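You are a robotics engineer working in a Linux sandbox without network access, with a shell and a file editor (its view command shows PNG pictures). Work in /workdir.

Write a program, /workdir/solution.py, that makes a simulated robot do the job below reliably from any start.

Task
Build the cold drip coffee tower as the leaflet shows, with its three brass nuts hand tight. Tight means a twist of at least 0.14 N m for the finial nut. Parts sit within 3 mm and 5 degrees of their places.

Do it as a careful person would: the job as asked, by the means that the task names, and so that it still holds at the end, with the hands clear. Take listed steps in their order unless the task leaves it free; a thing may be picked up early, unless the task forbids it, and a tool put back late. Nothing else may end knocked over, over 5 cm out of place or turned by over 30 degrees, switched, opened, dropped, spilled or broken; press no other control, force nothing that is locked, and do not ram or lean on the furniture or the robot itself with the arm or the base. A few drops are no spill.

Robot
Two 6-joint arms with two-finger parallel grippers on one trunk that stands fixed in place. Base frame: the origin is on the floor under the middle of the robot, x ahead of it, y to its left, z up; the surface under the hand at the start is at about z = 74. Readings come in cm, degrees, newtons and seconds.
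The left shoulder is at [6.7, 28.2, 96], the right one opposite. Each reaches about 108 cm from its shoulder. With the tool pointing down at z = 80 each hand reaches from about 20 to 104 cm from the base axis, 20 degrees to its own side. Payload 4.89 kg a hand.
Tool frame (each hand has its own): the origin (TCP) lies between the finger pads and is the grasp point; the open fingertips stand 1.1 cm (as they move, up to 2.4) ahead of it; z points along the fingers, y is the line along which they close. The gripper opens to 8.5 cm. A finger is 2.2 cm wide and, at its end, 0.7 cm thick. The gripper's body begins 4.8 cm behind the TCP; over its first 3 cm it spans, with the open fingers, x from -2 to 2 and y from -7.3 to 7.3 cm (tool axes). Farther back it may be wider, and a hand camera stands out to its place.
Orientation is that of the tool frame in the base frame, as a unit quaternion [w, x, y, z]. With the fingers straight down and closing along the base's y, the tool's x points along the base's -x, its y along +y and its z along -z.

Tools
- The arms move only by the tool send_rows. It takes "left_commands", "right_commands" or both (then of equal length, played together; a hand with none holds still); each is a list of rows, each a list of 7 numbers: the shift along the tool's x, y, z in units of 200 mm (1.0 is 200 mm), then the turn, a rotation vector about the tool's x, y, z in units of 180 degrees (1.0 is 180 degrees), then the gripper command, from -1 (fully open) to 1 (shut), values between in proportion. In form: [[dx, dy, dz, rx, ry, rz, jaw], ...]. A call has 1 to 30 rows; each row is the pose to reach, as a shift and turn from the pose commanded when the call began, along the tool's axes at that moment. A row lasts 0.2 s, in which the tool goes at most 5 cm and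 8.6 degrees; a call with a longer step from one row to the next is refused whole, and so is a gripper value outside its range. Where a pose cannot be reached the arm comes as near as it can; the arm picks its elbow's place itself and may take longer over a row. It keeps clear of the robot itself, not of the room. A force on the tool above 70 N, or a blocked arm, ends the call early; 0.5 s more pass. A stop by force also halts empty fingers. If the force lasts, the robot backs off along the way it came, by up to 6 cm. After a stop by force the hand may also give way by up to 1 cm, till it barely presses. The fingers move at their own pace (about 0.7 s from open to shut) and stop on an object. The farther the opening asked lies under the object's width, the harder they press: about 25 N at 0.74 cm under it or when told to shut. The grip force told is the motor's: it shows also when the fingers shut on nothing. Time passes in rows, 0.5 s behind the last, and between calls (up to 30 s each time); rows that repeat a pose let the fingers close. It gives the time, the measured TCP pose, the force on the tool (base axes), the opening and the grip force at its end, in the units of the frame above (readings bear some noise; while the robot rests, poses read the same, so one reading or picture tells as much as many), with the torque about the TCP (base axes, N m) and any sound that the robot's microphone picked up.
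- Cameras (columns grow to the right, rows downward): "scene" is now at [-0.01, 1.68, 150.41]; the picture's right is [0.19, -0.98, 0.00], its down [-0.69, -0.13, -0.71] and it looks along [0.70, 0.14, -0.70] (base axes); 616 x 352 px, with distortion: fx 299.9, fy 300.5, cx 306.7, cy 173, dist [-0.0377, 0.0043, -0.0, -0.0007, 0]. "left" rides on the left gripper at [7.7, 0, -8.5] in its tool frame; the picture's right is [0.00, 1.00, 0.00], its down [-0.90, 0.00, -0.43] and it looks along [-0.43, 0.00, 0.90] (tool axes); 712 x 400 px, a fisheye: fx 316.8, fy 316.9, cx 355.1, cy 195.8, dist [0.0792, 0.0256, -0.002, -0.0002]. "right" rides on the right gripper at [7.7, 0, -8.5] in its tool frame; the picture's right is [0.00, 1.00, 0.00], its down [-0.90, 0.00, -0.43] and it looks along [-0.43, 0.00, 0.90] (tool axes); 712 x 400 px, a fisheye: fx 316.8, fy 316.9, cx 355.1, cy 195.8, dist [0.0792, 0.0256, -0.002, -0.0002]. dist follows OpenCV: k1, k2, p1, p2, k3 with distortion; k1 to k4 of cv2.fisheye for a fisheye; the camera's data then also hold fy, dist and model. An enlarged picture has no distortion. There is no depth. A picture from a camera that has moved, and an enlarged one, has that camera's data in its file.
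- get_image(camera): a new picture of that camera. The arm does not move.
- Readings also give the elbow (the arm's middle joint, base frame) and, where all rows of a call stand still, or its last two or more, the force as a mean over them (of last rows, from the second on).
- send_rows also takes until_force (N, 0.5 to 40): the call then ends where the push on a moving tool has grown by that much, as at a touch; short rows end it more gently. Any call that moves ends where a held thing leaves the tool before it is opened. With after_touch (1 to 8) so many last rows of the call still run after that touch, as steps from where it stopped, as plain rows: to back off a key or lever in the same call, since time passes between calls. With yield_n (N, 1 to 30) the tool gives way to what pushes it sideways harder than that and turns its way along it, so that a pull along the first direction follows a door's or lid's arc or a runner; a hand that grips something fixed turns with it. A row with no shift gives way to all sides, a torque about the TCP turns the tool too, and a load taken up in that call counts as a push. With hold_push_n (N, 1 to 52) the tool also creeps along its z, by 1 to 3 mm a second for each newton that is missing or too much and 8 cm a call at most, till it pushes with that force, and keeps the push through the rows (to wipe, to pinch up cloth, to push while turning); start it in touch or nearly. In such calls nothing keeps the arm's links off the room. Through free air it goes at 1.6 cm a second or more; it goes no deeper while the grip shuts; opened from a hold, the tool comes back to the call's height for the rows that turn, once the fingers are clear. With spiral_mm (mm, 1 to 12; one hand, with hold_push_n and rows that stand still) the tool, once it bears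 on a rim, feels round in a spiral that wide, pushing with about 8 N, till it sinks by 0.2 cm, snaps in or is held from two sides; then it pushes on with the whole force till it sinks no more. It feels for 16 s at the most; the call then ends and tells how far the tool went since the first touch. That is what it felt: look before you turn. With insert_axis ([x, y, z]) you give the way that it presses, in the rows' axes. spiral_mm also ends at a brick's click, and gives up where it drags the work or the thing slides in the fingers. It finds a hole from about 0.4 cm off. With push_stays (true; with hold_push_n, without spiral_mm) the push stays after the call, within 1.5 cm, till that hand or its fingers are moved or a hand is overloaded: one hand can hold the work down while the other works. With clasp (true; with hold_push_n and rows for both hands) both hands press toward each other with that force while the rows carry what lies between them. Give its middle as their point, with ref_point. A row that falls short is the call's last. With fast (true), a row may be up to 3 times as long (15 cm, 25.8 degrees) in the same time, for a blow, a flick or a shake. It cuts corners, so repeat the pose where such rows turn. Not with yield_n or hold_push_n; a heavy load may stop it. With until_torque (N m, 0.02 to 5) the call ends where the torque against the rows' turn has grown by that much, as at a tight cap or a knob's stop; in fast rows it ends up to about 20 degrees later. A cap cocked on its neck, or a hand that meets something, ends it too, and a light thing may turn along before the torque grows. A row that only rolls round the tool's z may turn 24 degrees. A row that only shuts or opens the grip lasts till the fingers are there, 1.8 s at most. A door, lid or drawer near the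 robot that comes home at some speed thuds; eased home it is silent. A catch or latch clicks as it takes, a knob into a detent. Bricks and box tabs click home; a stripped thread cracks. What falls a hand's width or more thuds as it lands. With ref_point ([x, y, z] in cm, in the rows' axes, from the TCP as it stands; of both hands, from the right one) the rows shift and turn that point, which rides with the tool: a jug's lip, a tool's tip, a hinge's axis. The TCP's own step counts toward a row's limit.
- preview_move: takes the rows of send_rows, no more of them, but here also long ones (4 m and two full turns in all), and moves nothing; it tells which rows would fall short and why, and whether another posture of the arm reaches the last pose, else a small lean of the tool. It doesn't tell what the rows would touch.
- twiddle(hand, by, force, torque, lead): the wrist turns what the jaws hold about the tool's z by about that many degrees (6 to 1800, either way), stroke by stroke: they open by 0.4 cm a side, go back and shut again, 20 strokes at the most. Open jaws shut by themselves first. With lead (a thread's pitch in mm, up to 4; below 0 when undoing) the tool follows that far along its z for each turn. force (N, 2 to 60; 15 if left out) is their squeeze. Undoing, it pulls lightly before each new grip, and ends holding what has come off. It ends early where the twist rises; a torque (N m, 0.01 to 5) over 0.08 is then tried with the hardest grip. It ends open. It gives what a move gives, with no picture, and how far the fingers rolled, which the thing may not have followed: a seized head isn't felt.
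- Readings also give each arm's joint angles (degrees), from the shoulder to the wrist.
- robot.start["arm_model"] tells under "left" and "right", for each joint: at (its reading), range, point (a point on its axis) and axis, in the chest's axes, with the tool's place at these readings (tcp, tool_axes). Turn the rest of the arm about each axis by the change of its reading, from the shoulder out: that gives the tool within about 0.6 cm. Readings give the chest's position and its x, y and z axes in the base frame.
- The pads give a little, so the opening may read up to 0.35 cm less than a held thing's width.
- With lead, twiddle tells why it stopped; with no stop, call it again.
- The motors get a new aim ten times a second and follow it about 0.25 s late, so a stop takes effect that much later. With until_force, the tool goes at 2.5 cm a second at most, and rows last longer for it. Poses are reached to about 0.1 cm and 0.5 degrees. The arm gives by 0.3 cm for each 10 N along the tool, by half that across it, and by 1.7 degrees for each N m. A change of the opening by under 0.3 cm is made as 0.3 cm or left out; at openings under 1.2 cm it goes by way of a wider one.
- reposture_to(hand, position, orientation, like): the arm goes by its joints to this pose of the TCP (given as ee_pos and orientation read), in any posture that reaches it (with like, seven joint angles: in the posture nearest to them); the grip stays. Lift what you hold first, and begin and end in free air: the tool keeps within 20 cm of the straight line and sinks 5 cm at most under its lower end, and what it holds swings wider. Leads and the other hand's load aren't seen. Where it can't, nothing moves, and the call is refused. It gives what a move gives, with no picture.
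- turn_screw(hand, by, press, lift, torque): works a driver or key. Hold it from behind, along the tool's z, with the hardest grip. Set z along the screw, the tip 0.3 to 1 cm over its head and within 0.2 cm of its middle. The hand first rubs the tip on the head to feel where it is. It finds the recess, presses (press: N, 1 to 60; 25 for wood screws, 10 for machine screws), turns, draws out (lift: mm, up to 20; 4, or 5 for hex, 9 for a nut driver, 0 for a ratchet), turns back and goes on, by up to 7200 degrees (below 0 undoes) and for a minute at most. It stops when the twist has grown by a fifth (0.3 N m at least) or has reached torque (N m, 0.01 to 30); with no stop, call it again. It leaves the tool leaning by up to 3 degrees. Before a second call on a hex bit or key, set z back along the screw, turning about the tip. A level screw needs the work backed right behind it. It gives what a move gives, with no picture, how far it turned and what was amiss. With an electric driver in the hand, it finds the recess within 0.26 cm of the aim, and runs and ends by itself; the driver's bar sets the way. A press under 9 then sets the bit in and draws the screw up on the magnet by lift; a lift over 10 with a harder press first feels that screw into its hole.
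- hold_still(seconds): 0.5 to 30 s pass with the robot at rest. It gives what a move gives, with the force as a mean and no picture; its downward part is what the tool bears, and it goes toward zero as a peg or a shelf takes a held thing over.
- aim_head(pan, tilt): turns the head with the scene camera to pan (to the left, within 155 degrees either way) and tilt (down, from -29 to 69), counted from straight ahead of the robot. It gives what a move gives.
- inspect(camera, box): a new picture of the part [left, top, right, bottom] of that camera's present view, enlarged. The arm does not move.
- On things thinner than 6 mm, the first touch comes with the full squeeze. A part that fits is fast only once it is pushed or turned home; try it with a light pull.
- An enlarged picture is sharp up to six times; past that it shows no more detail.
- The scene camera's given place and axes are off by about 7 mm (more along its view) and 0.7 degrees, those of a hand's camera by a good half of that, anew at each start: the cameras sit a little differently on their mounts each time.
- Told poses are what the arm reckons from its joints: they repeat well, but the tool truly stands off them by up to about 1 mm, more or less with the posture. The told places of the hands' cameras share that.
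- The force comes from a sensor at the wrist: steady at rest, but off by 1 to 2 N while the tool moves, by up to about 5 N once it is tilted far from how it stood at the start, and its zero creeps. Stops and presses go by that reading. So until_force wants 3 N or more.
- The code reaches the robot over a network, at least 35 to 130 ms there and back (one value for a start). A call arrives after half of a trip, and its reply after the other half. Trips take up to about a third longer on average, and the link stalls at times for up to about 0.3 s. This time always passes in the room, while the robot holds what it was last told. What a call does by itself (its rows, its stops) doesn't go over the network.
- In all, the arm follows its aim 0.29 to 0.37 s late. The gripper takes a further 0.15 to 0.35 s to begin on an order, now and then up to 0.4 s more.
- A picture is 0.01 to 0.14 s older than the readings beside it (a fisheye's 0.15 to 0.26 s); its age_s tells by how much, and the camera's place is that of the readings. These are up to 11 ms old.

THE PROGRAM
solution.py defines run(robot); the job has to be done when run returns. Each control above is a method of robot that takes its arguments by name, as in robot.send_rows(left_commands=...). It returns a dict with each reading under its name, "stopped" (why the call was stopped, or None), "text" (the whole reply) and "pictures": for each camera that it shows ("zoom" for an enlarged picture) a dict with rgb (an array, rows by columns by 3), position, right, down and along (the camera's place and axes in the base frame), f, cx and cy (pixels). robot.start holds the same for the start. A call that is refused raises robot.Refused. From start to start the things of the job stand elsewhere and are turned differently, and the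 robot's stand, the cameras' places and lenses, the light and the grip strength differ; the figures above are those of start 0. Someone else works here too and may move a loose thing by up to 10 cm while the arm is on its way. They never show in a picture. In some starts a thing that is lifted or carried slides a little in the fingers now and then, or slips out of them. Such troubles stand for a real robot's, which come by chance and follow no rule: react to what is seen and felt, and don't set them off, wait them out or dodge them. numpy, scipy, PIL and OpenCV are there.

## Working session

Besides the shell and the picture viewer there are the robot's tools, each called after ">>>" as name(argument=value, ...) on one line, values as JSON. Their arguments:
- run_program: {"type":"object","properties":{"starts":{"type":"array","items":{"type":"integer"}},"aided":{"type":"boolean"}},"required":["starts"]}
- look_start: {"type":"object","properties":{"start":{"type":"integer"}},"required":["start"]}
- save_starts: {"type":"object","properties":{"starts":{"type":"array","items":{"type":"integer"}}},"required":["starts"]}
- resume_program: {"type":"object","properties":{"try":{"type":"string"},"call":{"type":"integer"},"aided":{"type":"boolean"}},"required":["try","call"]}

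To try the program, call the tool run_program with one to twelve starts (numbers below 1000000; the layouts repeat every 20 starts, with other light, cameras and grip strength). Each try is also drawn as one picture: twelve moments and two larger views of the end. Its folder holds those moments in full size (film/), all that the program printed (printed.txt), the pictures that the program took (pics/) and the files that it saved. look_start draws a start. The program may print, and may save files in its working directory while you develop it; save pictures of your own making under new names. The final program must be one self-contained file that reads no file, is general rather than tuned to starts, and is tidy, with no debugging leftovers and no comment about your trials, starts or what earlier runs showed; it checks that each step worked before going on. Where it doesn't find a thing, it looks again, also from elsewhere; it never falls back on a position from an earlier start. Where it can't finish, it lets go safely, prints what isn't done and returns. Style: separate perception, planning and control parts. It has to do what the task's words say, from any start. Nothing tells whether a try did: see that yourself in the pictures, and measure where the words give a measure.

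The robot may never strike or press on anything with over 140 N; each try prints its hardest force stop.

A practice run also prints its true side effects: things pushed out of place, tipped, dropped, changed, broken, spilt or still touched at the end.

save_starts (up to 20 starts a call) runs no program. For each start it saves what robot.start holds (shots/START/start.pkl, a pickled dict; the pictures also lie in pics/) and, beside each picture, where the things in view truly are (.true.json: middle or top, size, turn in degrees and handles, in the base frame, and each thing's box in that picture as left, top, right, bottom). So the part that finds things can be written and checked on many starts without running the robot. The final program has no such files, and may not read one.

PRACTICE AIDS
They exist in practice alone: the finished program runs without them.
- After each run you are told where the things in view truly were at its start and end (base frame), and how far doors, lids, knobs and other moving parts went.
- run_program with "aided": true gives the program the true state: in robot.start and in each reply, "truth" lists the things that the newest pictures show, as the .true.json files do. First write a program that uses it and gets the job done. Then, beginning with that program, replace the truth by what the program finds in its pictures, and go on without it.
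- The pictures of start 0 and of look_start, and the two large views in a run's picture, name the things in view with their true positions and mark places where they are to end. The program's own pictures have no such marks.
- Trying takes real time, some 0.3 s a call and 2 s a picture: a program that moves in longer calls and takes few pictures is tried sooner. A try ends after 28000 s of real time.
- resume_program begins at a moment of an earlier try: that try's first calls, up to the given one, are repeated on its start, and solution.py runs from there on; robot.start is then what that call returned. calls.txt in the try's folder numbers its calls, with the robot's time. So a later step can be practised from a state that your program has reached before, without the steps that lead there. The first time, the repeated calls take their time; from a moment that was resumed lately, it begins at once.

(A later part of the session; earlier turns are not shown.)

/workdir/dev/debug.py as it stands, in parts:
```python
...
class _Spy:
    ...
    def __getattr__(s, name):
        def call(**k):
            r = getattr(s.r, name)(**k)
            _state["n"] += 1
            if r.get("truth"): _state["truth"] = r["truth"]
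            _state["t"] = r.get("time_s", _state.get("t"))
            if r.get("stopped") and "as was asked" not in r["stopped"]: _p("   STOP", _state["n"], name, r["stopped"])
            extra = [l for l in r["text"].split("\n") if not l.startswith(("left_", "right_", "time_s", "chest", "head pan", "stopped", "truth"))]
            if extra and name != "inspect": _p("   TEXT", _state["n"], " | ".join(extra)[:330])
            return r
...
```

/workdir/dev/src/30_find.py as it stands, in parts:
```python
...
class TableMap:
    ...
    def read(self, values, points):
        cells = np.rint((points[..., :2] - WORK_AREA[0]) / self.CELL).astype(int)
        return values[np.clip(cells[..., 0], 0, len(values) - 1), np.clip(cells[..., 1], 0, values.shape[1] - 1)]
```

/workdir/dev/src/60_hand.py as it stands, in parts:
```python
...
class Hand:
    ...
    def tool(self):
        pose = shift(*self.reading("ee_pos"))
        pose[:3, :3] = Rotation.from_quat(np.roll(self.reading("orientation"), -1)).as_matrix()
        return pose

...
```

```bash
cd /workdir; awk '/FIT nut/{p=1} p' runs/017_start1/debug.txt | cut -c1-210 | head -190
```

```text
[357 t=938 cpu=45] FIT nut left pitch 0 from [65.94 38.66 74.  ] to [ 71.65   7.31 100.2 ]
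   TEXT 358 left joints allow a turn about the tool's z of: [170.0, -170.0]
   see#359 nut at [65.84 38.82 74.  ] moved [-0.1   0.16  0.  ] rot [-0. -0.  0.] score 0.98
   TEXT 360 left joints allow a turn about the tool's z of: [170.0, -170.0]
   TEXT 361 left joints allow a turn about the tool's z of: [170.0, -170.0]
   feel#361 free off [0.12 0.09 0.13] F [-0.8  0.5  0. ] T [-0.06 -0.1   0.03]
   TEXT 362 left joints allow a turn about the tool's z of: [170.0, -170.0]
   grip 1.20 -> 2.12 32N F [-0.8  0.7  0. ]
   TEXT 363 left joints allow a turn about the tool's z of: [170.0, -170.0]
   STOP 364 send_rows stopped in row 9 (left hand): the held thing left the tool; the commanded pose is now the measured one
   TEXT 364 left joints allow a turn about the tool's z of: [170.0, -170.0] | heard: thud
!! Setback: the nut slipped out of the fingers
   search nut from [66.29 38.45 85.37]
   TEXT 365 left joints allow a turn about the tool's z of: [160.0, -180.0]
   TEXT 366 left joints allow a turn about the tool's z of: [160.0, -180.0]
   TEXT 368 left joints allow a turn about the tool's z of: [320.0, -20.0]
   TEXT 369 left joints allow a turn about the tool's z of: [340.0, 0.0]
   TEXT 370 left joints allow a turn about the tool's z of: [340.0, 0.0]
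   TEXT 372 left joints allow a turn about the tool's z of: [170.0, -170.0]
   TEXT 373 left joints allow a turn about the tool's z of: [30.0, -310.0]
   TEXT 374 left joints allow a turn about the tool's z of: [30.0, -310.0]
   strayed nut [367, 371, 375] at [64.35 26.6  74.98] tilt 88 score 0.50
[375 t=983 cpu=47] PARK nut left pitch -45 from [63.41 25.7  74.94] to [ 71.2 -28.4  74. ]
   TEXT 376 left joints allow a turn about the tool's z of: [20.0, -330.0]
   see#377 nut at [63.11 25.53 74.94] moved [-0.3  -0.18  0.  ] rot [ 0.   -0.   -0.75] score 0.77
   TEXT 378 left joints allow a turn about the tool's z of: [20.0, -330.0]
   TEXT 379 left joints allow a turn about the tool's z of: [20.0, -320.0]
   feel#379 touch off [0.91 0.74 1.25] F [-1.1 -0.8 -0.4] T [ 0.04 -0.04  0.05]
   TEXT 380 left joints allow a turn about the tool's z of: [20.0, -320.0]
   grip 3.60 -> 3.64 0N F [-0.7 -0.3 -1. ]
   TEXT 381 left joints allow a turn about the tool's z of: [20.0, -330.0]
!! Setback: the fingers didn't get hold of the nut
   search nut from [63.11 25.53 74.94]
   TEXT 382 left joints allow a turn about the tool's z of: [170.0, -170.0]
   TEXT 383 left joints allow a turn about the tool's z of: [170.0, -170.0]
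   TEXT 384 left joints allow a turn about the tool's z of: [170.0, -170.0]
   TEXT 386 left joints allow a turn about the tool's z of: [330.0, -10.0]
   TEXT 387 left joints allow a turn about the tool's z of: [330.0, -10.0]
   TEXT 388 left joints allow a turn about the tool's z of: [330.0, -10.0]
   TEXT 390 left joints allow a turn about the tool's z of: [160.0, -180.0]
   TEXT 391 left joints allow a turn about the tool's z of: [40.0, -300.0]
   TEXT 392 left joints allow a turn about the tool's z of: [40.0, -300.0]
   strayed nut [385, 389, 393] at [64.33 26.66 75.03] tilt 88 score 0.40
[393 t=1028 cpu=48] FIT nut left pitch 0 from [68.36 17.5  74.  ] to [ 71.65   7.31 100.2 ]
   TEXT 394 left joints allow a turn about the tool's z of: [160.0, -180.0]
   see#395 nut at [68.32 17.63 74.  ] moved [-0.04  0.13  0.  ] rot [-0. -0. -0.] score 0.96
   TEXT 396 left joints allow a turn about the tool's z of: [160.0, -180.0]
   TEXT 397 left joints allow a turn about the tool's z of: [160.0, -180.0]
   feel#397 free off [ 0.    0.02 -0.  ] F [ 0.2 -0.4 -0.2] T [0.07 0.03 0.03]
   TEXT 398 left joints allow a turn about the tool's z of: [160.0, -180.0]
   grip 1.20 -> 2.16 34N F [ 0.1 -0.2 -0.1]
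   TEXT 399 left joints allow a turn about the tool's z of: [160.0, -180.0]
   STOP 400 send_rows stopped in row 9 (left hand): the held thing left the tool; the commanded pose is now the measured one
   TEXT 400 left joints allow a turn about the tool's z of: [160.0, -180.0] | heard: thud
!! Setback: the nut slipped out of the fingers
   search nut from [68.29 17.62 91.77]
   TEXT 401 left joints allow a turn about the tool's z of: [180.0, -160.0]
   TEXT 402 left joints allow a turn about the tool's z of: [180.0, -160.0]
   TEXT 404 left joints allow a turn about the tool's z of: [20.0, -320.0]
   TEXT 405 left joints allow a turn about the tool's z of: [0.0, -340.0]
   TEXT 406 left joints allow a turn about the tool's z of: [0.0, -340.0]
   TEXT 408 left joints allow a turn about the tool's z of: [50.0, -290.0]
   TEXT 409 left joints allow a turn about the tool's z of: [50.0, -290.0]
   strayed nut [403, 407, 410] at [82.07 19.77 75.3 ] tilt 0 score 0.31
[410 t=1068 cpu=50] FIT nut left pitch 0 from [82.07 19.77 74.  ] to [ 71.65   7.31 100.2 ]
   TEXT 411 left joints allow a turn about the tool's z of: [170.0, -170.0]
   see#412 nut at [82.25 19.72 74.  ] moved [ 0.19 -0.05 -0.  ] rot [ 0. -0.  0.] score 0.48
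   TEXT 413 left joints allow a turn about the tool's z of: [170.0, -170.0]
   TEXT 414 left joints allow a turn about the tool's z of: [170.0, -170.0]
   feel#414 free off [-0.04 -0.03  0.01] F [ 0.5  0.3 -1. ] T [-0.05  0.07  0.02]
   TEXT 415 left joints allow a turn about the tool's z of: [170.0, -170.0]
   grip 1.20 -> 2.64 39N F [ 0.6  0.1 -0.6]
   TEXT 416 left joints allow a turn about the tool's z of: [170.0, -170.0]
   grip 3.60 -> 3.60 0N F [ 0.3  0.4 -0.9]
   TEXT 417 left joints allow a turn about the tool's z of: [170.0, -170.0]
!! Setback: the fingers didn't get hold of the nut
   search nut from [82.25 19.72 74.  ]
   TEXT 418 left joints allow a turn about the tool's z of: [230.0, -110.0]
   TEXT 419 left joints allow a turn about the tool's z of: [230.0, -110.0]
   TEXT 421 left joints allow a turn about the tool's z of: [90.0, -250.0]
   TEXT 422 left joints allow a turn about the tool's z of: [60.0, -280.0]
   TEXT 423 left joints allow a turn about the tool's z of: [60.0, -280.0]
   TEXT 425 left joints allow a turn about the tool's z of: [140.0, -200.0]
   TEXT 426 left joints allow a turn about the tool's z of: [140.0, -200.0]
   strayed nut [420, 424, 427] at [82.26 19.89 75.08] tilt 93 score 0.42
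[427 t=1109 cpu=51] PARK nut left pitch 90 from [80.97 19.98 75.14] to [67.88 42.68 75.08]
   TEXT 428 left joints allow a turn about the tool's z of: [170.0, -170.0]
   see#429 nut at [81.58 19.82 75.14] moved [ 0.61 -0.16 -0.  ] rot [ 0.    0.   -7.35] score 0.43
   TEXT 430 left joints allow a turn about the tool's z of: [170.0, -180.0]
   TEXT 431 left joints allow a turn about the tool's z of: [170.0, -180.0]
   feel#431 free off [-0.04 -0.1  -0.03] F [ 0.1  1.  -0.7] T [-0.13  0.02  0.03]
   TEXT 432 left joints allow a turn about the tool's z of: [170.0, -180.0]
   grip 1.20 -> 2.64 39N F [ 0.2  0.9 -0.5]
   TEXT 433 left joints allow a turn about the tool's z of: [170.0, -180.0]
   grip 3.60 -> 3.60 0N F [ 0.3  0.9 -0.7]
   TEXT 434 left joints allow a turn about the tool's z of: [170.0, -180.0]
!! Setback: the fingers didn't get hold of the nut
   search nut from [81.58 19.82 75.14]
   TEXT 435 left joints allow a turn about the tool's z of: [230.0, -110.0]
   TEXT 436 left joints allow a turn about the tool's z of: [230.0, -110.0]
   TEXT 438 left joints allow a turn about the tool's z of: [90.0, -250.0]
   TEXT 439 left joints allow a turn about the tool's z of: [60.0, -280.0]
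   TEXT 440 left joints allow a turn about the tool's z of: [60.0, -280.0]
   TEXT 442 left joints allow a turn about the tool's z of: [140.0, -200.0]
   TEXT 443 left joints allow a turn about the tool's z of: [140.0, -200.0]
   strayed nut [437, 441, 444] at [82.86 19.39 75.18] tilt 91 score 0.45
[444 t=1149 cpu=53] PARK nut left pitch -90 from [81.63 19.81 75.21] to [67.88 42.68 75.08]
   TEXT 445 left joints allow a turn about the tool's z of: [290.0, -50.0]
   TEXT 446 left joints allow a turn about the tool's z of: [340.0, 0.0]
   see#447 nut at [81.98 19.54 75.21] moved [ 0.34 -0.27 -0.  ] rot [ 0.    0.   -1.28] score 0.54
   TEXT 448 left joints allow a turn about the tool's z of: [340.0, 0.0]
   TEXT 449 left joints allow a turn about the tool's z of: [340.0, 0.0]
   feel#449 free off [ 0.03 -0.12 -0.06] F [-0.4  0.8 -0.3] T [-0.11 -0.04  0.04]
   TEXT 450 left joints allow a turn about the tool's z of: [340.0, 0.0]
   grip 1.20 -> 2.48 39N F [-0.4  0.4 -0.2]
   TEXT 451 left joints allow a turn about the tool's z of: [340.0, 0.0]
   TEXT 452 left joints allow a turn about the tool's z of: [220.0, -130.0]
   TEXT 453 left joints allow a turn about the tool's z of: [30.0, -310.0]
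   TEXT 454 left joints allow a turn about the tool's z of: [20.0, -320.0]
   held#455 nut slip [ 0.1   0.01  0.04 -0.    0.01 -0.  ] score 0.25
   TEXT 456 left joints allow a turn about the tool's z of: [20.0, -320.0]
   TEXT 457 left joints allow a turn about the tool's z of: [20.0, -320.0]
   feel#457 free off [ 0.01 -0.05 -0.05] F [-0.1  0.4 -1. ] T [-0.06 -0.02  0.04]
   TEXT 458 left joints allow a turn about the tool's z of: [20.0, -320.0]
   TEXT 459 left joints allow a turn about the tool's z of: [20.0, -320.0]
   feel#459 touch off [ 0.01 -0.11  1.23] F [ 0.7 -0.1  0.2] T [0.04 0.07 0.04]
   proud 0.03 side [ 0.01 -0.07]
   TEXT 460 left joints allow a turn about the tool's z of: [20.0, -320.0]
   grip 3.10 -> 3.12 0N F [ 0.3  0.2 -0.4]
   TEXT 461 left joints allow a turn about the tool's z of: [20.0, -320.0]
   see#462 nut at [67.92 42.24 75.08] moved [ 0.04 -0.44  0.  ] rot [ 0.   -0.    3.47] score 0.50
[462 t=1198 cpu=53] PARK nut left pitch -45 from [67.92 42.24 75.08] to [68.8 43.6 74. ]
   TEXT 463 left joints allow a turn about the tool's z of: [10.0, -330.0]
   see#464 nut at [68.03 42.18 75.08] moved [ 0.11 -0.06  0.  ] rot [ 0.   -0.    4.36] score 0.42
   TEXT 465 left joints allow a turn about the tool's z of: [10.0, -330.0]
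   TEXT 466 left joints allow a turn about the tool's z of: [10.0, -330.0]
   feel#466 free off [ 0.04  0.07 -0.07] F [-0.3 -0.4 -1.5] T [-0.02  0.05  0.04]
   TEXT 467 left joints allow a turn about the tool's z of: [10.0, -330.0]
   grip 1.20 -> 2.37 39N F [-0.2 -0.4 -0.9]
   TEXT 468 left joints allow a turn about the tool's z of: [10.0, -330.0]
   TEXT 469 left joints allow a turn about the tool's z of: [170.0, -180.0]
   TEXT 470 left joints allow a turn about the tool's z of: [170.0, -170.0]
   held#471 nut slip [-1.37 -0.    1.24  0.   -0.2   0.01] score 0.27
   TEXT 472 left joints allow a turn about the tool's z of: [170.0, -170.0]
   TEXT 473 left joints allow a turn about the tool's z of: [170.0, -170.0]
   feel#473 free off [-0.05  0.06 -0.02] F [-0.9  0.2 -1.2] T [-0.01 -0.06  0.1 ]
   TEXT 474 left joints allow a turn about the tool's z of: [170.0, -170.0]
   TEXT 475 left joints allow a turn about the tool's z of: [170.0, -170.0]
   feel#475 free off [-0.01  0.04  0.04] F [-0.6  0.3 -0.4] T [-0.03  0.07  0.1 ]
   proud -1.15 side [ 0.02 -0.01]
   TEXT 476 left joints allow a turn about the tool's z of: [170.0, -170.0]
   grip 3.10 -> 3.08 0N F [ 0.4  0.3 -0.6]
   TEXT 477 left joints allow a turn about the tool's z of: [170.0, -170.0]
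   see#478 nut at [69.28 43.66 74.  ] moved [ 0.48  0.06 -0.  ] rot [0. 0. 0.] score 0.53
[478 t=1235 cpu=54] FIT nut left pitch 0 from [69.28 43.66 74.  ] to [ 71.65   7.31 100.2 ]
   TEXT 479 left joints allow a turn about the tool's z of: [170.0, -180.0]
   see#480 nut at [68.99 43.97 74.  ] moved [-0.3   0.32  0.  ] rot [ 0.  0. -0.] score 0.45
   TEXT 481 left joints allow a turn about the tool's z of: [170.0, -180.0]
   TEXT 482 left joints allow a turn about the tool's z of: [170.0, -180.0]
   feel#482 free off [-0.01  0.06  0.04] F [-0.4  0.3 -0.3] T [-0.04 -0.05  0.06]
   TEXT 483 left joints allow a turn about the tool's z of: [170.0, -180.0]
   grip 1.20 -> 2.52 39N F [-0.8  0.9 -0.4]
   TEXT 484 left joints allow a turn about the tool's z of: [170.0, -180.0]
   TEXT 485 left joints allow a turn about the tool's z of: [180.0, -160.0]
   TEXT 486 left joints allow a turn about the tool's z of: [180.0, -160.0]
   held#487 nut slip [ 0.14 -0.03  0.04 -0.   -0.03  0.  ] score 0.15
   see#487 shelf* at [71.69  1.02 99.  ] moved [ 0.06 -0.04  0.  ] rot [-0.    0.    0.53] score 0.64
   TEXT 488 left joints allow a turn about the tool's z of: [180.0, -160.0]
   TEXT 489 left joints allow a turn about the tool's z of: [180.0, -160.0]
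   feel#489 free off [0.04 0.12 0.11] F [ 0.8  1.1 -1.6] T [-0.15  0.1   0.03]
   TEXT 490 left joints allow a turn about the tool's z of: [180.0, -160.0]
   TEXT 491 left joints allow a turn about the tool's z of: [180.0, -160.0]
   feel#491 touch off [0.06 0.13 2.43] F [-0.4  0.2 -0.1] T [-0.03 -0.05  0.03]
   proud 1.23 side [0.02 0.04]
   TEXT 492 left joints allow a turn about the tool's z of: [180.0, -160.0]
   TEXT 493 left joints allow a turn about the tool's z of: [180.0, -160.0]
   held#494 nut slip [ 0.15 -0.03  0.04  0.   -0.08  0.  ] score 0.17
   see#494 shelf* at [71.66  1.04 99.  ] moved [-0.03  0.02  0.  ] rot [-0.    0.   -0.34] score 0.74
   TEXT 495 left joints allow a turn about the tool's z of: [180.0, -160.0]
   TEXT 496 left joints allow a turn about the tool's z of: [180.0, -160.0]
   feel#496 free off [-0.02  0.01 -0.03] F [-0.4  0.1 -0.9] T [-0.02 -0.06  0.03]
   TEXT 497 left joints allow a turn about the tool's z of: [180.0, -160.0]
   TEXT 498 left joints allow a turn about the tool's z of: [180.0, -160.0]
   feel#498 touch off [-0.01  0.03  2.43] F [-0.1 -0.4  0.8] T [0.05 0.02 0.03]
   proud 1.23 side [0.01 0.02]
   TEXT 499 left joints allow a turn about the tool's z of: [180.0, -160.0] | the left tool went since the first touch: [0.06, 0.02, -0.01]
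   TEXT 500 left joints allow a turn about the tool's z of: [180.0, -160.0]
   follow#500 miss [ 0.04  0.04  0.41  0.05  0.57 -0.68]
   TEXT 501 left joints allow a turn about the tool's z of: [180.0, -160.0]
   held#502 nut slip [ 0.14 -0.03  0.04  0.   -0.04 -0.  ] score 0.18
```

```bash
cd /workdir; python - <<'E'
p='/workdir/dev/debug.py'; s=open(p).read()
s=s.replace('''"stopped", "truth"))]''','''"stopped", "truth", "left joints", "right joints"))]''')
open(p,'w').write(s)
E
cat > dev/brief.sh <<'E'
# brief.sh RUNDIR : the log without noise
sed -E 's/(left|right) joints allow a turn about the tool.s z of: \[[^]]*\]( \| )?//g' $1/debug.txt | grep -v -E '^   TEXT [0-9]+ *$'
E
for s in 0 1 3 11; do echo == $s; bash dev/brief.sh runs/017_start$s | grep -E "held#|proud|STOP|heard|search" | awk '/held#/{printf "\n%s", $0; next} {printf " |%s", $0}' | sed -E 's/ +/ /g; s/send_rows stopped in//; s/; the commanded pose is now the measured one//' | cut -c1-230; done
```

```text
== 0

 held#58 filter disc slip [-0.04 0.03 0. -0. -0.23 0. ] score 0.62 | proud 0.04 side [0.02 0.03]
 held#73 nut slip [-0.23 0.01 0.41 -0. -0.06 -0. ] score 0.73 | proud -0.42 side [0.07 0.04] | STOP 95  row 11 (left hand): the held thing left the tool
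 held#117 carafe slip [ 0.11 0. 0.17 -0.03 0.12 0. ] score 0.42 | proud 0.07 side [ 0.03 -0.01]
 held#133 funnel slip [-0.06 0.04 -0.03 -0.01 -0.21 -0. ] score 0.57 | proud 0.09 side [0.04 0. ]
 held#151 long column slip [ 0.03 0.02 0.15 0.08 0.67 -0. ] score 0.63 | proud -0.07 side [0.04 0.05]
 held#170 long column slip [ 0.14 0.09 0.06 -0.11 0.46 0.21] score 0.58 | proud 0.06 side [ 0.01 -0.02]
 held#187 long column slip [-0.08 0.04 -0.02 0.04 -0.55 -0.02] score 0.61 | proud -0.11 side [-0.04 -0.03]
 held#208 shelf slip [ 0.06 -0.03 -0.06 0.1 -0.05 -0.05] score 0.82 | proud 2.73 side [-0.02 -0.07]
 held#215 shelf slip [ 0.05 -0.02 -0.02 0.02 -0.49 0. ] score 0.60 | proud -0.04 side [-0.03 0.02]
 held#233 filter holder slip [ 0.06 0.03 0.03 -0.02 0.44 0.02] score 0.59 | proud 0.06 side [0.01 0. ]
 held#249 filter disc slip [-0.03 0.01 -0.01 0. -0.07 -0. ] score 0.45 | proud 0.09 side [ 0.01 -0.04]
 held#266 barrel slip [ 0.32 -0.02 1.07 0.01 -0.45 -0.02] score 0.57 | proud -0.02 side [0.02 0.02] | STOP 283  row 6 (left hand): the held thing left the tool | search spreader from [ 63.69 -21.61 84.4 ]
 held#306 spreader slip [-0.01 0.02 -0. -0.01 0.08 0. ] score 0.66 | proud 0.02 side [-0.01 -0.05]
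 held#323 studded column slip [ 0.06 0.04 0.02 -0.08 -0.2 0.05] score 0.52 | proud 0.09 side [0.09 0. ]
 held#342 studded column slip [ 0.51 0.04 1.56 -0.11 0.94 0.19] score 0.24 | proud -1.10 side [0. 0.01]
 held#359 studded column slip [-0.1 0.02 0.36 -0.17 -0.86 0.08] score 0.24 | proud 1.28 side [ 0.07 -0.02]
 held#366 studded column slip [ 0.17 0.05 0.06 -0.12 -0.27 0.08] score 0.48 | proud 0.06 side [0.02 0. ] | STOP 385  row 15 (left hand): the held thing left the tool | TEXT 385 heard: thud | search shelf from [ 98.75 21.7 104.65]
 held#411 shelf slip [-0. -0. -0. 0. -0.02 -0.35] score 0.68 | proud 1.15 side [-0.06 0.05]
 held#419 shelf slip [-0.03 0. -0.01 0.01 -0.36 -0.34] score 0.75 | proud 1.03 side [0.01 0.05]
 held#427 shelf slip [-0.08 0. -0.03 0. -0.55 -0.29] score 0.62 | proud 1.05 side [0.03 0.02]
 held#436 shelf slip [-0.11 0. -0.01 0. 0.05 -0.12] score 0.30 | proud -0.20 side [-0.05 -0.04]
 held#456 shelf slip [ 0.03 -0.03 -0.05 0.07 -0.44 0.35] score 0.61 | proud 0.46 side [-0.01 0.02]
 held#473 nut slip [-0.01 0.05 0.01 -0.01 0.04 -0. ] score 0.78 | proud 0.58 side [-0.01 -0.02] | STOP 486 twiddle the twist at the wrist rose to the torque asked for | STOP 489  row 4 (left hand): the torque grew by the amount as
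 held#503 nut slip [ 0.01 -0.01 0.27 0. -0.15 -0. ] score 0.88 | proud -0.08 side [0.08 0.01]
 held#521 nut slip [-0.01 0.05 -0. -0.01 0.02 0. ] score 0.65 | proud 0.66 side [-0.07 -0.05] | STOP 534 twiddle the twist at the wrist rose to the torque asked for | STOP 537  row 5 (left hand): the torque grew by the amount aske
 held#589 nut slip [ 0.01 -0. 0.02 0. 0.02 0. ] score 0.82 | proud -0.01 side [0.01 0.01]
 held#605 nut slip [ 0.01 0.02 0. -0.01 -0.08 -0. ] score 0.81 | proud -0.08 side [ 0.02 -0.03]
 held#621 nut slip [-0.06 0.06 -0.01 -0.01 0.07 0. ] score 0.73 | proud 0.61 side [-0.03 -0.01] | STOP 634 twiddle the twist at the wrist rose to the torque asked for | STOP 637  row 3 (left hand): the torque grew by the amount as
 held#649 valve slip [-0.04 -0. -0.01 -0. 0.35 0. ] score 0.37 | proud 0.00 side [ 0.02 -0. ]
 held#666 water glass slip [-0.18 0. -0.06 0.01 -1.42 -0.02] score 0.39 | proud -0.15 side [-0.03 0.03]
 held#685 lid slip [ 0.15 0.02 0.03 -0.01 0.11 0.01] score 0.42 | proud -0.01 side [0.01 0.01]
== 1
 | search filter disc from [65.82 9.08 74. ]
 held#81 filter disc slip [ 0.15 0. 0.01 -0. 0.12 -0. ] score 0.95 | proud 0.06 side [0.03 0.05]
 held#127 carafe slip [ 0.15 0.05 0.05 -0.06 0.28 -0. ] score 0.58 | proud 0.16 side [-0.07 0.06]
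 held#143 funnel slip [-0.02 0.02 -0.04 0.01 -0.64 0. ] score 0.53 | proud -0.07 side [0.07 0. ]
 held#160 long column slip [-0.09 -0.01 -0.04 -0.34 0.21 0.08] score 0.78 | proud 0.06 side [-0.02 0. ]
 held#177 long column slip [-0.03 0. -0.03 -0.19 0.16 0.04] score 0.89 | proud 0.02 side [-0.03 -0.03]
 held#193 long column slip [ 0.03 -0.03 0.3 0.1 0.3 -0.04] score 0.83 | proud -0.01 side [-0. -0.]
 held#214 shelf slip [-0.12 0.02 0.19 -0.03 -0.41 0.1 ] score 0.83 | proud 0.12 side [ 0.04 -0.03]
 held#231 filter holder slip [-0.01 0.04 0.02 -0.02 0.27 -0. ] score 0.50 | proud 0.07 side [-0.04 -0.04]
 held#248 filter disc slip [-0.15 0.01 -0.05 -0. 0.1 -0. ] score 0.77 | proud -0.04 side [-0.04 0.03]
 held#263 barrel slip [-0.06 -0.01 0. 0.01 -0.52 0. ] score 0.65 | proud 0.03 side [ 0.01 -0.02]
 held#280 spreader slip [ 0.01 -0.01 -0.01 -0. -0.19 -0. ] score 0.85 | proud 0.10 side [-0.01 0.02]
 held#296 studded column slip [ 0.05 0.02 0.02 -0.17 0.05 0.08] score 0.80 | proud 0.05 side [ 0.03 -0. ]
 held#313 studded column slip [-0.1 0.01 0.47 -0.1 -0.04 0.04] score 0.79 | proud -0.06 side [-0.02 0.02]
 held#329 studded column slip [ 0.03 -0.03 0.03 -0.07 -0.84 0.01] score 0.63 | proud 0.23 side [ 0.01 -0.04]
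 held#350 shelf slip [-0.04 0.05 -0.02 -0.06 -0.11 -0.19] score 0.31 | proud 0.18 side [-0.05 -0. ] | STOP 364  row 9 (left hand): the held thing left the tool | TEXT 364 heard: thud | search nut from [66.29 38.45 85.37] | search 
 held#455 nut slip [ 0.1 0.01 0.04 -0. 0.01 -0. ] score 0.25 | proud 0.03 side [ 0.01 -0.07]
 held#471 nut slip [-1.37 -0. 1.24 0. -0.2 0.01] score 0.27 | proud -1.15 side [ 0.02 -0.01]
 held#487 nut slip [ 0.14 -0.03 0.04 -0. -0.03 0. ] score 0.15 | proud 1.23 side [0.02 0.04]
 held#494 nut slip [ 0.15 -0.03 0.04 0. -0.08 0. ] score 0.17 | proud 1.23 side [0.01 0.02]
 held#502 nut slip [ 0.14 -0.03 0.04 0. -0.04 -0. ] score 0.18 | proud 1.21 side [0.02 0.02]
 held#511 nut slip [ 0.17 -0.02 0.05 0.01 -0.1 0. ] score 0.24 | proud -0.02 side [-0.02 0.08] | search nut from [66.41 17.18 74. ] | STOP 542  row 22 (left hand): the held thing left the tool | search nut from [65.51 17.62 86.13]
 held#563 nut slip [-0.43 -0. 0.64 -0. -0.15 0.01] score 0.88 | proud -0.79 side [0.06 0.01] | STOP 579  row 16 (right hand): the held thing left the tool | TEXT 579 heard: thud | search nut from [ 76.94 -31.05 86.35]
 held#632 nut slip [-0.04 0. -0. 0. -0.18 -0. ] score 0.88 | proud 0.56 side [-0. -0.06] | STOP 645 twiddle the twist at the wrist rose to the torque asked for | STOP 648  row 4 (right hand): the torque grew by the amount asked | 
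 held#678 nut slip [ 0.07 -0.01 -0.01 0. 0.1 -0.01] score 0.76 | proud -0.10 side [-0.03 0.02]
 held#694 nut slip [ 0.03 -0. 0.01 -0.01 -0.12 -0. ] score 0.86 | proud 0.60 side [-0.04 -0.03] | STOP 707 twiddle the twist at the wrist rose to the torque asked for | STOP 710  row 2 (right hand): the torque grew by the amount a
== 3

 held#76 carafe slip [ 0.13 -0. 0.01 -0.02 -0.15 -0. ] score 0.60 | proud 0.02 side [-0.02 0.02] | search funnel from [75.25 41.18 74. ]
 held#109 funnel slip [ 0.08 -0. -0.01 0.02 -0.3 -0. ] score 0.91 | proud 0.06 side [-0.02 -0. ]
 held#126 long column slip [-0.05 0.04 -0.03 -0.14 0.21 0.04] score 0.70 | proud -0.11 side [-0.02 -0.02]
 held#142 long column slip [-0.07 0.02 -0.04 -0.1 0.49 0.04] score 0.92 | proud 0.01 side [ 0.02 -0.01]
 held#158 long column slip [-0.04 0.03 -0.03 0.1 0.23 -0.01] score 0.78 | proud -0.05 side [0.01 0.04]
 held#179 shelf slip [-0.01 -0.03 -0. 0.02 0.43 -0.33] score 0.82 | proud -0.00 side [ 0.01 -0.01]
 held#196 filter holder slip [ 0.1 -0. 0.03 0.01 -0.01 0. ] score 0.72 | proud 0.01 side [ 0.05 -0.03]
 held#211 filter disc slip [-0.01 -0. 0.01 0.01 -0.05 -0. ] score 0.73 | proud 0.09 side [-0.03 0.03]
 held#228 barrel slip [-0.11 0.01 -0.01 -0. -0.58 0. ] score 0.71 | proud 0.04 side [-0.06 0.01]
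 held#245 spreader slip [ 0. 0.02 0.03 -0.01 0.27 -0. ] score 0.89 | proud 0.18 side [-0.02 -0.05]
 held#261 studded column slip [-0.09 0.03 -0.04 0.08 0.47 -0.01] score 0.69 | proud -0.02 side [0.01 0. ]
 held#277 studded column slip [-0.03 0.03 -0.02 0.04 0.31 -0. ] score 0.71 | proud -0.02 side [-0.02 -0.04]
 held#293 studded column slip [ 0.11 0.05 0.06 -0.05 0.19 0.1 ] score 0.66 | proud 0.07 side [0.01 0.02]
 held#314 shelf slip [-0.04 -0.01 0.05 -0.06 0.32 0.35] score 0.67 | proud 1.13 side [-0.02 -0.11]
 held#331 nut slip [-0.07 0.03 -0.01 -0. 0.11 -0. ] score 0.83 | proud 0.58 side [0.05 0.01] | STOP 344 twiddle the twist at the wrist rose to the torque asked for | STOP 347  row 3 (left hand): the torque grew by the amount asked
 held#361 nut slip [-0.12 -0.02 -0.01 -0.01 0.18 -0.02] score 0.64 | proud -0.06 side [0.05 0.04]
 held#377 nut slip [-0.03 0.03 -0. -0.01 0.06 -0. ] score 0.65 | proud 0.60 side [-0.01 -0.07] | STOP 390 twiddle the twist at the wrist rose to the torque asked for | STOP 393  row 3 (left hand): the torque grew by the amount ask
 held#407 nut slip [ 0.02 -0.02 -0.01 0. 0.05 0. ] score 0.98 | proud 0.02 side [-0.07 0.03]
 held#425 nut slip [-0.11 0.03 -0.04 0. -0.02 0. ] score 0.85 | proud 0.53 side [0.01 0.01] | STOP 438 twiddle the twist at the wrist rose to the torque asked for | STOP 441  row 2 (right hand): the torque grew by the amount asked
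 held#453 valve slip [-0.05 0.02 -0. -0.01 0.16 0. ] score 0.67 | proud -0.03 side [-0. 0.04]
 held#469 water glass slip [ 0.02 0.02 0.01 -0.01 0.51 0.02] score 0.50 | proud 0.02 side [-0.01 -0.02]
 held#486 lid slip [-0.07 0.03 -0.04 -0.01 0.12 0.01] score 0.95 | proud -0.00 side [-0.06 -0.02]
== 11

 held#67 carafe slip [ 0.16 0.02 0.05 -0.05 -0.19 -0. ] score 0.67 | proud 0.01 side [-0.01 0.03]
 held#83 funnel slip [ 0.07 0.03 0.04 0.01 0.21 -0. ] score 0.89 | proud 0.09 side [-0.01 0.01]
 held#100 long column slip [ 0.01 0.04 0.02 0.07 -0.34 0.01] score 0.62 | proud 0.12 side [-0.06 -0.05]
 held#117 long column slip [ 0.03 -0.04 0.02 -0.01 0.11 -0.04] score 0.93 | proud 0.01 side [0.02 0.02]
 held#133 long column slip [-0.08 0.02 -0.02 -0.12 -0.41 0.17] score 0.67 | proud 0.02 side [0.03 0.05]
 held#155 shelf slip [-0.02 0. 0.01 0.05 0.03 -0.15] score 0.75 | proud 0.01 side [-0.04 -0.02]
 held#172 filter holder slip [ 0.04 0.03 0.03 0. 0.16 -0. ] score 0.70 | proud -0.02 side [ 0.02 -0.03]
 held#188 filter disc slip [ 0.09 0.01 0.03 -0. -0.01 0. ] score 0.82 | proud 0.05 side [-0.04 -0.02]
 held#206 barrel slip [-0.18 0. -0.06 0.02 -0.54 -0.02] score 0.52 | proud -0.10 side [-0.01 0. ]
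 held#223 spreader slip [-0.15 0.01 0. -0. 1.6 0.01] score 0.63 | proud 0.13 side [-0.01 -0.02]
 held#239 studded column slip [-0.03 0.02 -0.02 -0.12 0.23 0.05] score 0.75 | proud -0.11 side [0.02 0.07]
 held#256 studded column slip [ 0. 0.02 -0. -0.18 0.44 0.29] score 0.76 | proud -0.08 side [-0.01 0.04]
 held#275 studded column slip [ 0.02 -0. 0. 0.15 0.53 -0.22] score 0.71 | proud -0.11 side [ 0.07 -0.02]
 held#295 shelf slip [ 0.09 0.01 0.06 -0.1 0.46 0.32] score 0.57 | proud 1.17 side [-0.09 -0.07]
 held#303 shelf slip [ 0.09 0.01 0.07 -0.11 0.48 0.21] score 0.56 | proud 1.14 side [0.01 0.03]
 held#311 shelf slip [ 0.18 -0. 0.02 -0.01 -1.29 0.14] score 0.31 | proud 1.25 side [0.01 0.1 ]
 held#321 shelf slip [ 0.1 -0.03 0.01 -0.02 -1.21 -0.01] score 0.38 | proud 0.15 side [-0.02 -0.05]
 held#342 shelf slip [ 0.04 0.04 0.03 0.02 0.06 -0.3 ] score 0.85 | proud -0.03 side [-0.01 -0.01]
 held#358 nut slip [-0.13 0.01 0.31 0. -0.17 0. ] score 0.83 | proud 0.52 side [ 0.12 -0.08] | STOP 371 twiddle the twist at the wrist rose to the torque asked for | STOP 374  row 3 (left hand): the torque grew by the amount asked
 held#386 nut slip [-0.11 0. 0.12 0. -0.16 -0. ] score 0.68 | proud 0.50 side [-0.02 -0.01] | STOP 399 twiddle the twist at the wrist rose to the torque asked for | STOP 402  row 3 (left hand): the torque grew by the amount asked
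 held#416 nut slip [-0.02 -0.01 0.34 0.01 -0.15 -0.01] score 0.93 | proud -0.26 side [0.07 0.07] | STOP 432  row 20 (left hand): the held thing left the tool | TEXT 432 heard: thud | search nut from [ 72.71 -10.38 101.51]
```

```bash
cd /workdir; bash dev/brief.sh runs/017_start3 | awk '/FIT shelf/{c++} c==2{print}' | cut -c1-330 | head -70; grep -E "^(49[6-9]|500) " runs/017_start1/calls.txt; bash dev/brief.sh runs/017_start11 | awk '/FIT shelf/{c++} c==2{print}' | cut -c1-230 | head -40
```

```text
[300 t=772 cpu=43] FIT shelf left pitch 0 from [97.7  28.57 75.3 ] to [74.22  0.16 99.  ]
   follow#302 miss [-0.12 -0.25 -0.01  0.01  0.51 -0.04]
   see#303 shelf* at [74.29  0.16 87.8 ] moved [ 0.07 -0.01  0.  ] rot [-0.   -0.   -0.01] score 0.87
   see#306 shelf at [97.67 28.52 75.31] moved [-0.03 -0.05  0.01] rot [-0.03 -0.23 -0.  ] score 0.90
   follow#307 miss [ 0.24  0.06 -0.07 -0.45 -0.62  0.44]
   feel#309 free off [-0.12 -0.15  0.08] F [1.3 0.  0.4] T [-0.01  0.19 -0.05]
   grip 5.30 -> 6.21 28N F [0.7 0.  1.2]
   follow#313 miss [-0.13 -0.27  0.03  0.01  0.26  0.11]
   held#314 shelf slip [-0.04 -0.01  0.05 -0.06  0.32  0.35] score 0.67
   follow#315 miss [-0.1  -0.23 -0.03 -0.05  0.57  0.3 ]
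   feel#316 free off [-0.19 -0.21 -0.07] F [ 0.2 -0.1 -1.1] T [ 0.01  0.01 -0.01]
   follow#317 miss [-0.11 -0.23  0.06 -0.05  0.57  0.3 ]
   feel#318 touch off [-0.14 -0.26  2.31] F [-0.2 -0.2  0.3] T [ 0.02 -0.07 -0.01]
   proud 1.13 side [-0.02 -0.11]
   feel#319 touch off [-0.02  0.11  0.89] F [0.7 0.3 1.2] T [ 0.01  0.02 -0.01]
   grip 7.20 -> 7.29 0N F [ 0.4  0.1 -0.1]
   see#322 shelf* at [74.25  0.17 99.  ] moved [0.03 0.   0.  ] rot [-0.   -0.    0.22] score 0.38
[322 t=834 cpu=44] FIT nut left pitch 0 from [84.7  29.04 74.  ] to [ 68.61   2.84 100.2 ]
   see#324 nut at [84.59 28.99 74.  ] moved [-0.11 -0.05  0.  ] rot [-0. -0. -0.] score 0.96
   feel#326 free off [-0.02 -0.02 -0.01] F [ 0.3  0.  -0.1] T [-0.02  0.06 -0.02]
   grip 1.20 -> 2.13 31N F [0.5 0.1 0.2]
   held#331 nut slip [-0.07  0.03 -0.01 -0.    0.11 -0.  ] score 0.83
   see#331 shelf* at [74.24  0.14 99.  ] moved [-0.01 -0.03 -0.  ] rot [-0.    0.   -0.18] score 0.47
   feel#333 free off [ 0.05  0.01 -0.05] F [ 0.5  0.  -0.3] T [-0.02  0.09  0.  ]
   feel#335 touch off [0.08 0.01 1.78] F [ 0.2 -0.1  0.7] T [ 0.02 -0.02  0.  ]
   proud 0.58 side [0.05 0.01]
   TEXT 336 fingers rolled: 450.0 | strokes: 4
   screw#336 at [ 68.69   2.96 103.46] tilt 0.4 w 3.24
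   TEXT 338 fingers rolled: 450.0 | strokes: 4
   screw#338 at [ 68.61   2.85 103.06] tilt 0.4 w 3.24
   TEXT 340 fingers rolled: 450.0 | strokes: 4
   screw#340 at [ 68.67   2.9  103.02] tilt 0.3 w 3.24
   TEXT 342 fingers rolled: 450.0 | strokes: 4
   screw#342 at [ 68.61   2.78 103.  ] tilt 0.9 w 3.24
   STOP 344 twiddle the twist at the wrist rose to the torque asked for
   TEXT 344 fingers rolled: 368.0 | strokes: 5
   screw#344 at [ 68.6    2.9  103.16] tilt 0.7 w 3.27
   grip 1.20 -> 2.16 30N F [0.3 0.8 0.4]
   STOP 347 send_rows stopped in row 3 (left hand): the torque grew by the amount asked; the commanded pose is now the measured one
   tight True back [ 0.01 -0.01 -0.19 -0.07 -0.22 -2.66] T [ 0.04  0.11 -0.02]
   grip 3.10 -> 3.08 0N F [ 0.2 -0.1 -0.3]
   see#350 nut* at [ 68.67   2.84 100.2 ] moved [0.07 0.01 0.  ] rot [ 0. -0. -0.] score 0.87
[350 t=1053 cpu=45] PARK nut left pitch -38 from [102.24   3.56  74.  ] to [85.6 17.2 74. ]
   see#354 nut at [102.27   3.46  74.  ] moved [ 0.03 -0.1   0.  ] rot [0. 0. 0.] score 1.00
   feel#356 free off [ 0.05 -0.05  0.01] F [ 0.  -0.9  0.8] T [0.12 0.08 0.05]
   grip 1.20 -> 2.19 32N F [ 0.2 -1.   0.9]
   held#361 nut slip [-0.12 -0.02 -0.01 -0.01  0.18 -0.02] score 0.64
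   feel#363 free off [ 0.05 -0.06 -0.02] F [ 3.3  0.9 -0.1] T [-0.05  0.37 -0.27]
   feel#365 touch off [ 0.09 -0.    1.14] F [3.1 1.3 1.1] T [-0.09  0.37 -0.26]
   proud -0.06 side [0.05 0.04]
   grip 3.10 -> 3.08 0N F [3.4 1.3 0.5]
   see#368 nut at [85.71 17.3  74.  ] moved [0.11 0.1  0.  ] rot [-0. -0.  0.] score 0.98
[368 t=1097 cpu=46] FIT nut left pitch 0 from [85.71 17.3  74.  ] to [ 79.4    3.67 100.2 ]
   see#370 nut at [85.68 17.31 74.  ] moved [-0.03  0.01  0.  ] rot [-0. -0. -0.] score 0.96
   feel#372 free off [ 0.01 -0.08 -0.02] F [-0.3 -0.6  0.5] T [ 0.06 -0.02  0.  ]
   grip 1.20 -> 2.16 31N F [ 0.1 -0.4  0.5]
   held#377 nut slip [-0.03  0.03 -0.   -0.01  0.06 -0.  ] score 0.65
   see#377 shelf* at [74.33  0.2  99.  ] moved [0.09 0.06 0.  ] rot [-0.   -0.    0.31] score 0.82
   feel#379 free off [-0.05 -0.15 -0.1 ] F [ 0.1  0.  -0.2] T [-0.04  0.03  0.  ]
   follow#380 miss [-0.02 -0.21  0.03 -0.26  0.02 -0.06]
   feel#381 touch off [-0.05 -0.18  1.8 ] F [-0.1  0.2  1. ] T [-0.06 -0.05  0.  ]
   proud 0.60 side [-0.01 -0.07]
   TEXT 382 fingers rolled: 450.0 | strokes: 4
   screw#382 at [ 79.42   3.66 103.43] tilt 0.3 w 3.27
   TEXT 384 fingers rolled: 450.0 | strokes: 4
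   screw#384 at [ 79.44   3.66 103.14] tilt 0.4 w 3.27
   TEXT 386 fingers rolled: 450.0 | strokes: 4
   screw#386 at [ 79.45   3.69 103.  ] tilt 0.4 w 3.27
   TEXT 388 fingers rolled: 450.0 | strokes: 4
   screw#388 at [ 79.42   3.76 103.08] tilt 0.6 w 3.27
496 1276.5 s send_rows
497 1278.4 s send_rows
498 1280.5 s send_rows
499 1297.8 s send_rows
500 1301.6 s send_rows
[282 t=753 cpu=41] FIT shelf left pitch 0 from [92.97 32.86 75.26] to [74.97 10.65 99.  ]
   see#284 shelf* at [75.05 10.72 87.8 ] moved [ 0.08  0.07 -0.  ] rot [ 0.   -0.   -0.13] score 0.96
   see#287 shelf at [93.03 32.89 75.29] moved [0.06 0.04 0.03] rot [-0.3  -0.26  0.01] score 0.96
   feel#290 free off [-0.07  0.02 -0.11] F [-0.5  0.1  0.6] T [-0.02 -0.08  0.01]
   grip 4.45 -> 5.44 38N F [-1.6 -0.7  1.6]
   held#295 shelf slip [ 0.09  0.01  0.06 -0.1   0.46  0.32] score 0.57
   feel#297 free off [-0.04  0.02 -0.04] F [-1.   0.5 -0.7] T [-0.08 -0.21  0.02]
   feel#299 touch off [-0.09 -0.05  2.36] F [-0.5  0.   0.8] T [ 0.   -0.06  0.02]
   proud 1.17 side [-0.09 -0.07]
   feel#300 touch off [0.03 0.01 1.96] F [-0.7  0.1  1.6] T [-0.05 -0.15  0.02]
   held#303 shelf slip [ 0.09  0.01  0.07 -0.11  0.48  0.21] score 0.56
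   feel#305 free off [ 0.02  0.07 -0.02] F [-0.3 -0.1 -0.6] T [ 0.   -0.11  0.03]
   feel#307 touch off [0.02 0.09 2.35] F [-0.6  0.   0. ] T [-0.08 -0.09  0.03]
   proud 1.14 side [0.01 0.03]
   feel#308 touch off [0.03 0.02 1.23] F [0.  0.4 1.1] T [-0.06 -0.08  0.02]
   held#311 shelf slip [ 0.18 -0.    0.02 -0.01 -1.29  0.14] score 0.31
   feel#313 free off [-0.05 -0.05 -0.06] F [-0.7  0.2 -0.9] T [-0.03 -0.13  0.02]
   feel#315 touch off [-0.04  0.05  2.47] F [-0.8 -0.4  0.4] T [ 0.11 -0.15  0.03]
   proud 1.25 side [0.01 0.1 ]
   feel#316 touch off [ 0.04 -0.05  1.6 ] F [-0.9  0.7  1.7] T [-0.12  0.02  0.01]
   follow#317 miss [ 0.05 -0.09  0.03 -1.08  0.   -0.02]
!! Setback: the shelf doesn't go home
   follow#320 miss [ 0.15 -0.31  0.38  0.97  0.32 -0.08]
   held#321 shelf slip [ 0.1  -0.03  0.01 -0.02 -1.21 -0.01] score 0.38
   feel#323 free off [0.08 0.04 0.01] F [-0.5  0.5 -1. ] T [-0.09 -0.03  0.03]
   feel#325 touch off [ 0.05 -0.    1.35] F [-0.8  0.1  0. ] T [-0.11 -0.07  0.04]
   proud 0.15 side [-0.02 -0.05]
   grip 6.35 -> 6.34 0N F [-0.9  0.2 -0.1]
   see#328 shelf at [85.5  55.58 73.89] moved [-0.1  -0.02 -0.11] rot [ 0.07  0.43 -0.03] score 0.91
```

```bash
cd /workdir; ls; ls dev dev/src; wc -l dev/src/*.py; cat dev/build.sh
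```

```text
dev
pics
runs
shots
solution.py
start0
dev:
base.py
brief.sh
build.sh
cal1.npy
debug.py
dimfit.py
e1.py
evcal.py
evheld.py
fitround.py
lib.py
maps.pkl
meas.py
mkresume.py
mont.py
show.py
simall.sh
simplan.py
src
src_v1
stock.pkl
survey_mounts.pkl

dev/src:
00_head.py
10_models.py
15_solids.py
20_camera.py
30_find.py
35_measure.py
40_arm.py
45_room.py
50_grasp.py
55_tow.py
58_steps.py
60_hand.py
65_scout.py
68_handle.py
70_job.py
  142 dev/src/00_head.py
  185 dev/src/10_models.py
   91 dev/src/15_solids.py
  251 dev/src/20_camera.py
  206 dev/src/30_find.py
   68 dev/src/35_measure.py
   78 dev/src/40_arm.py
  109 dev/src/45_room.py
  211 dev/src/50_grasp.py
   96 dev/src/55_tow.py
   79 dev/src/58_steps.py
  163 dev/src/60_hand.py
   99 dev/src/65_scout.py
  151 dev/src/68_handle.py
  100 dev/src/70_job.py
 2029 total
cd /workdir; if [ "$1" = final ]; then cat dev/src/*.py > solution.py; else cat dev/src/*.py dev/debug.py > solution.py; fi; python -c "exec(open('solution.py').read())" && wc -l solution.py
```

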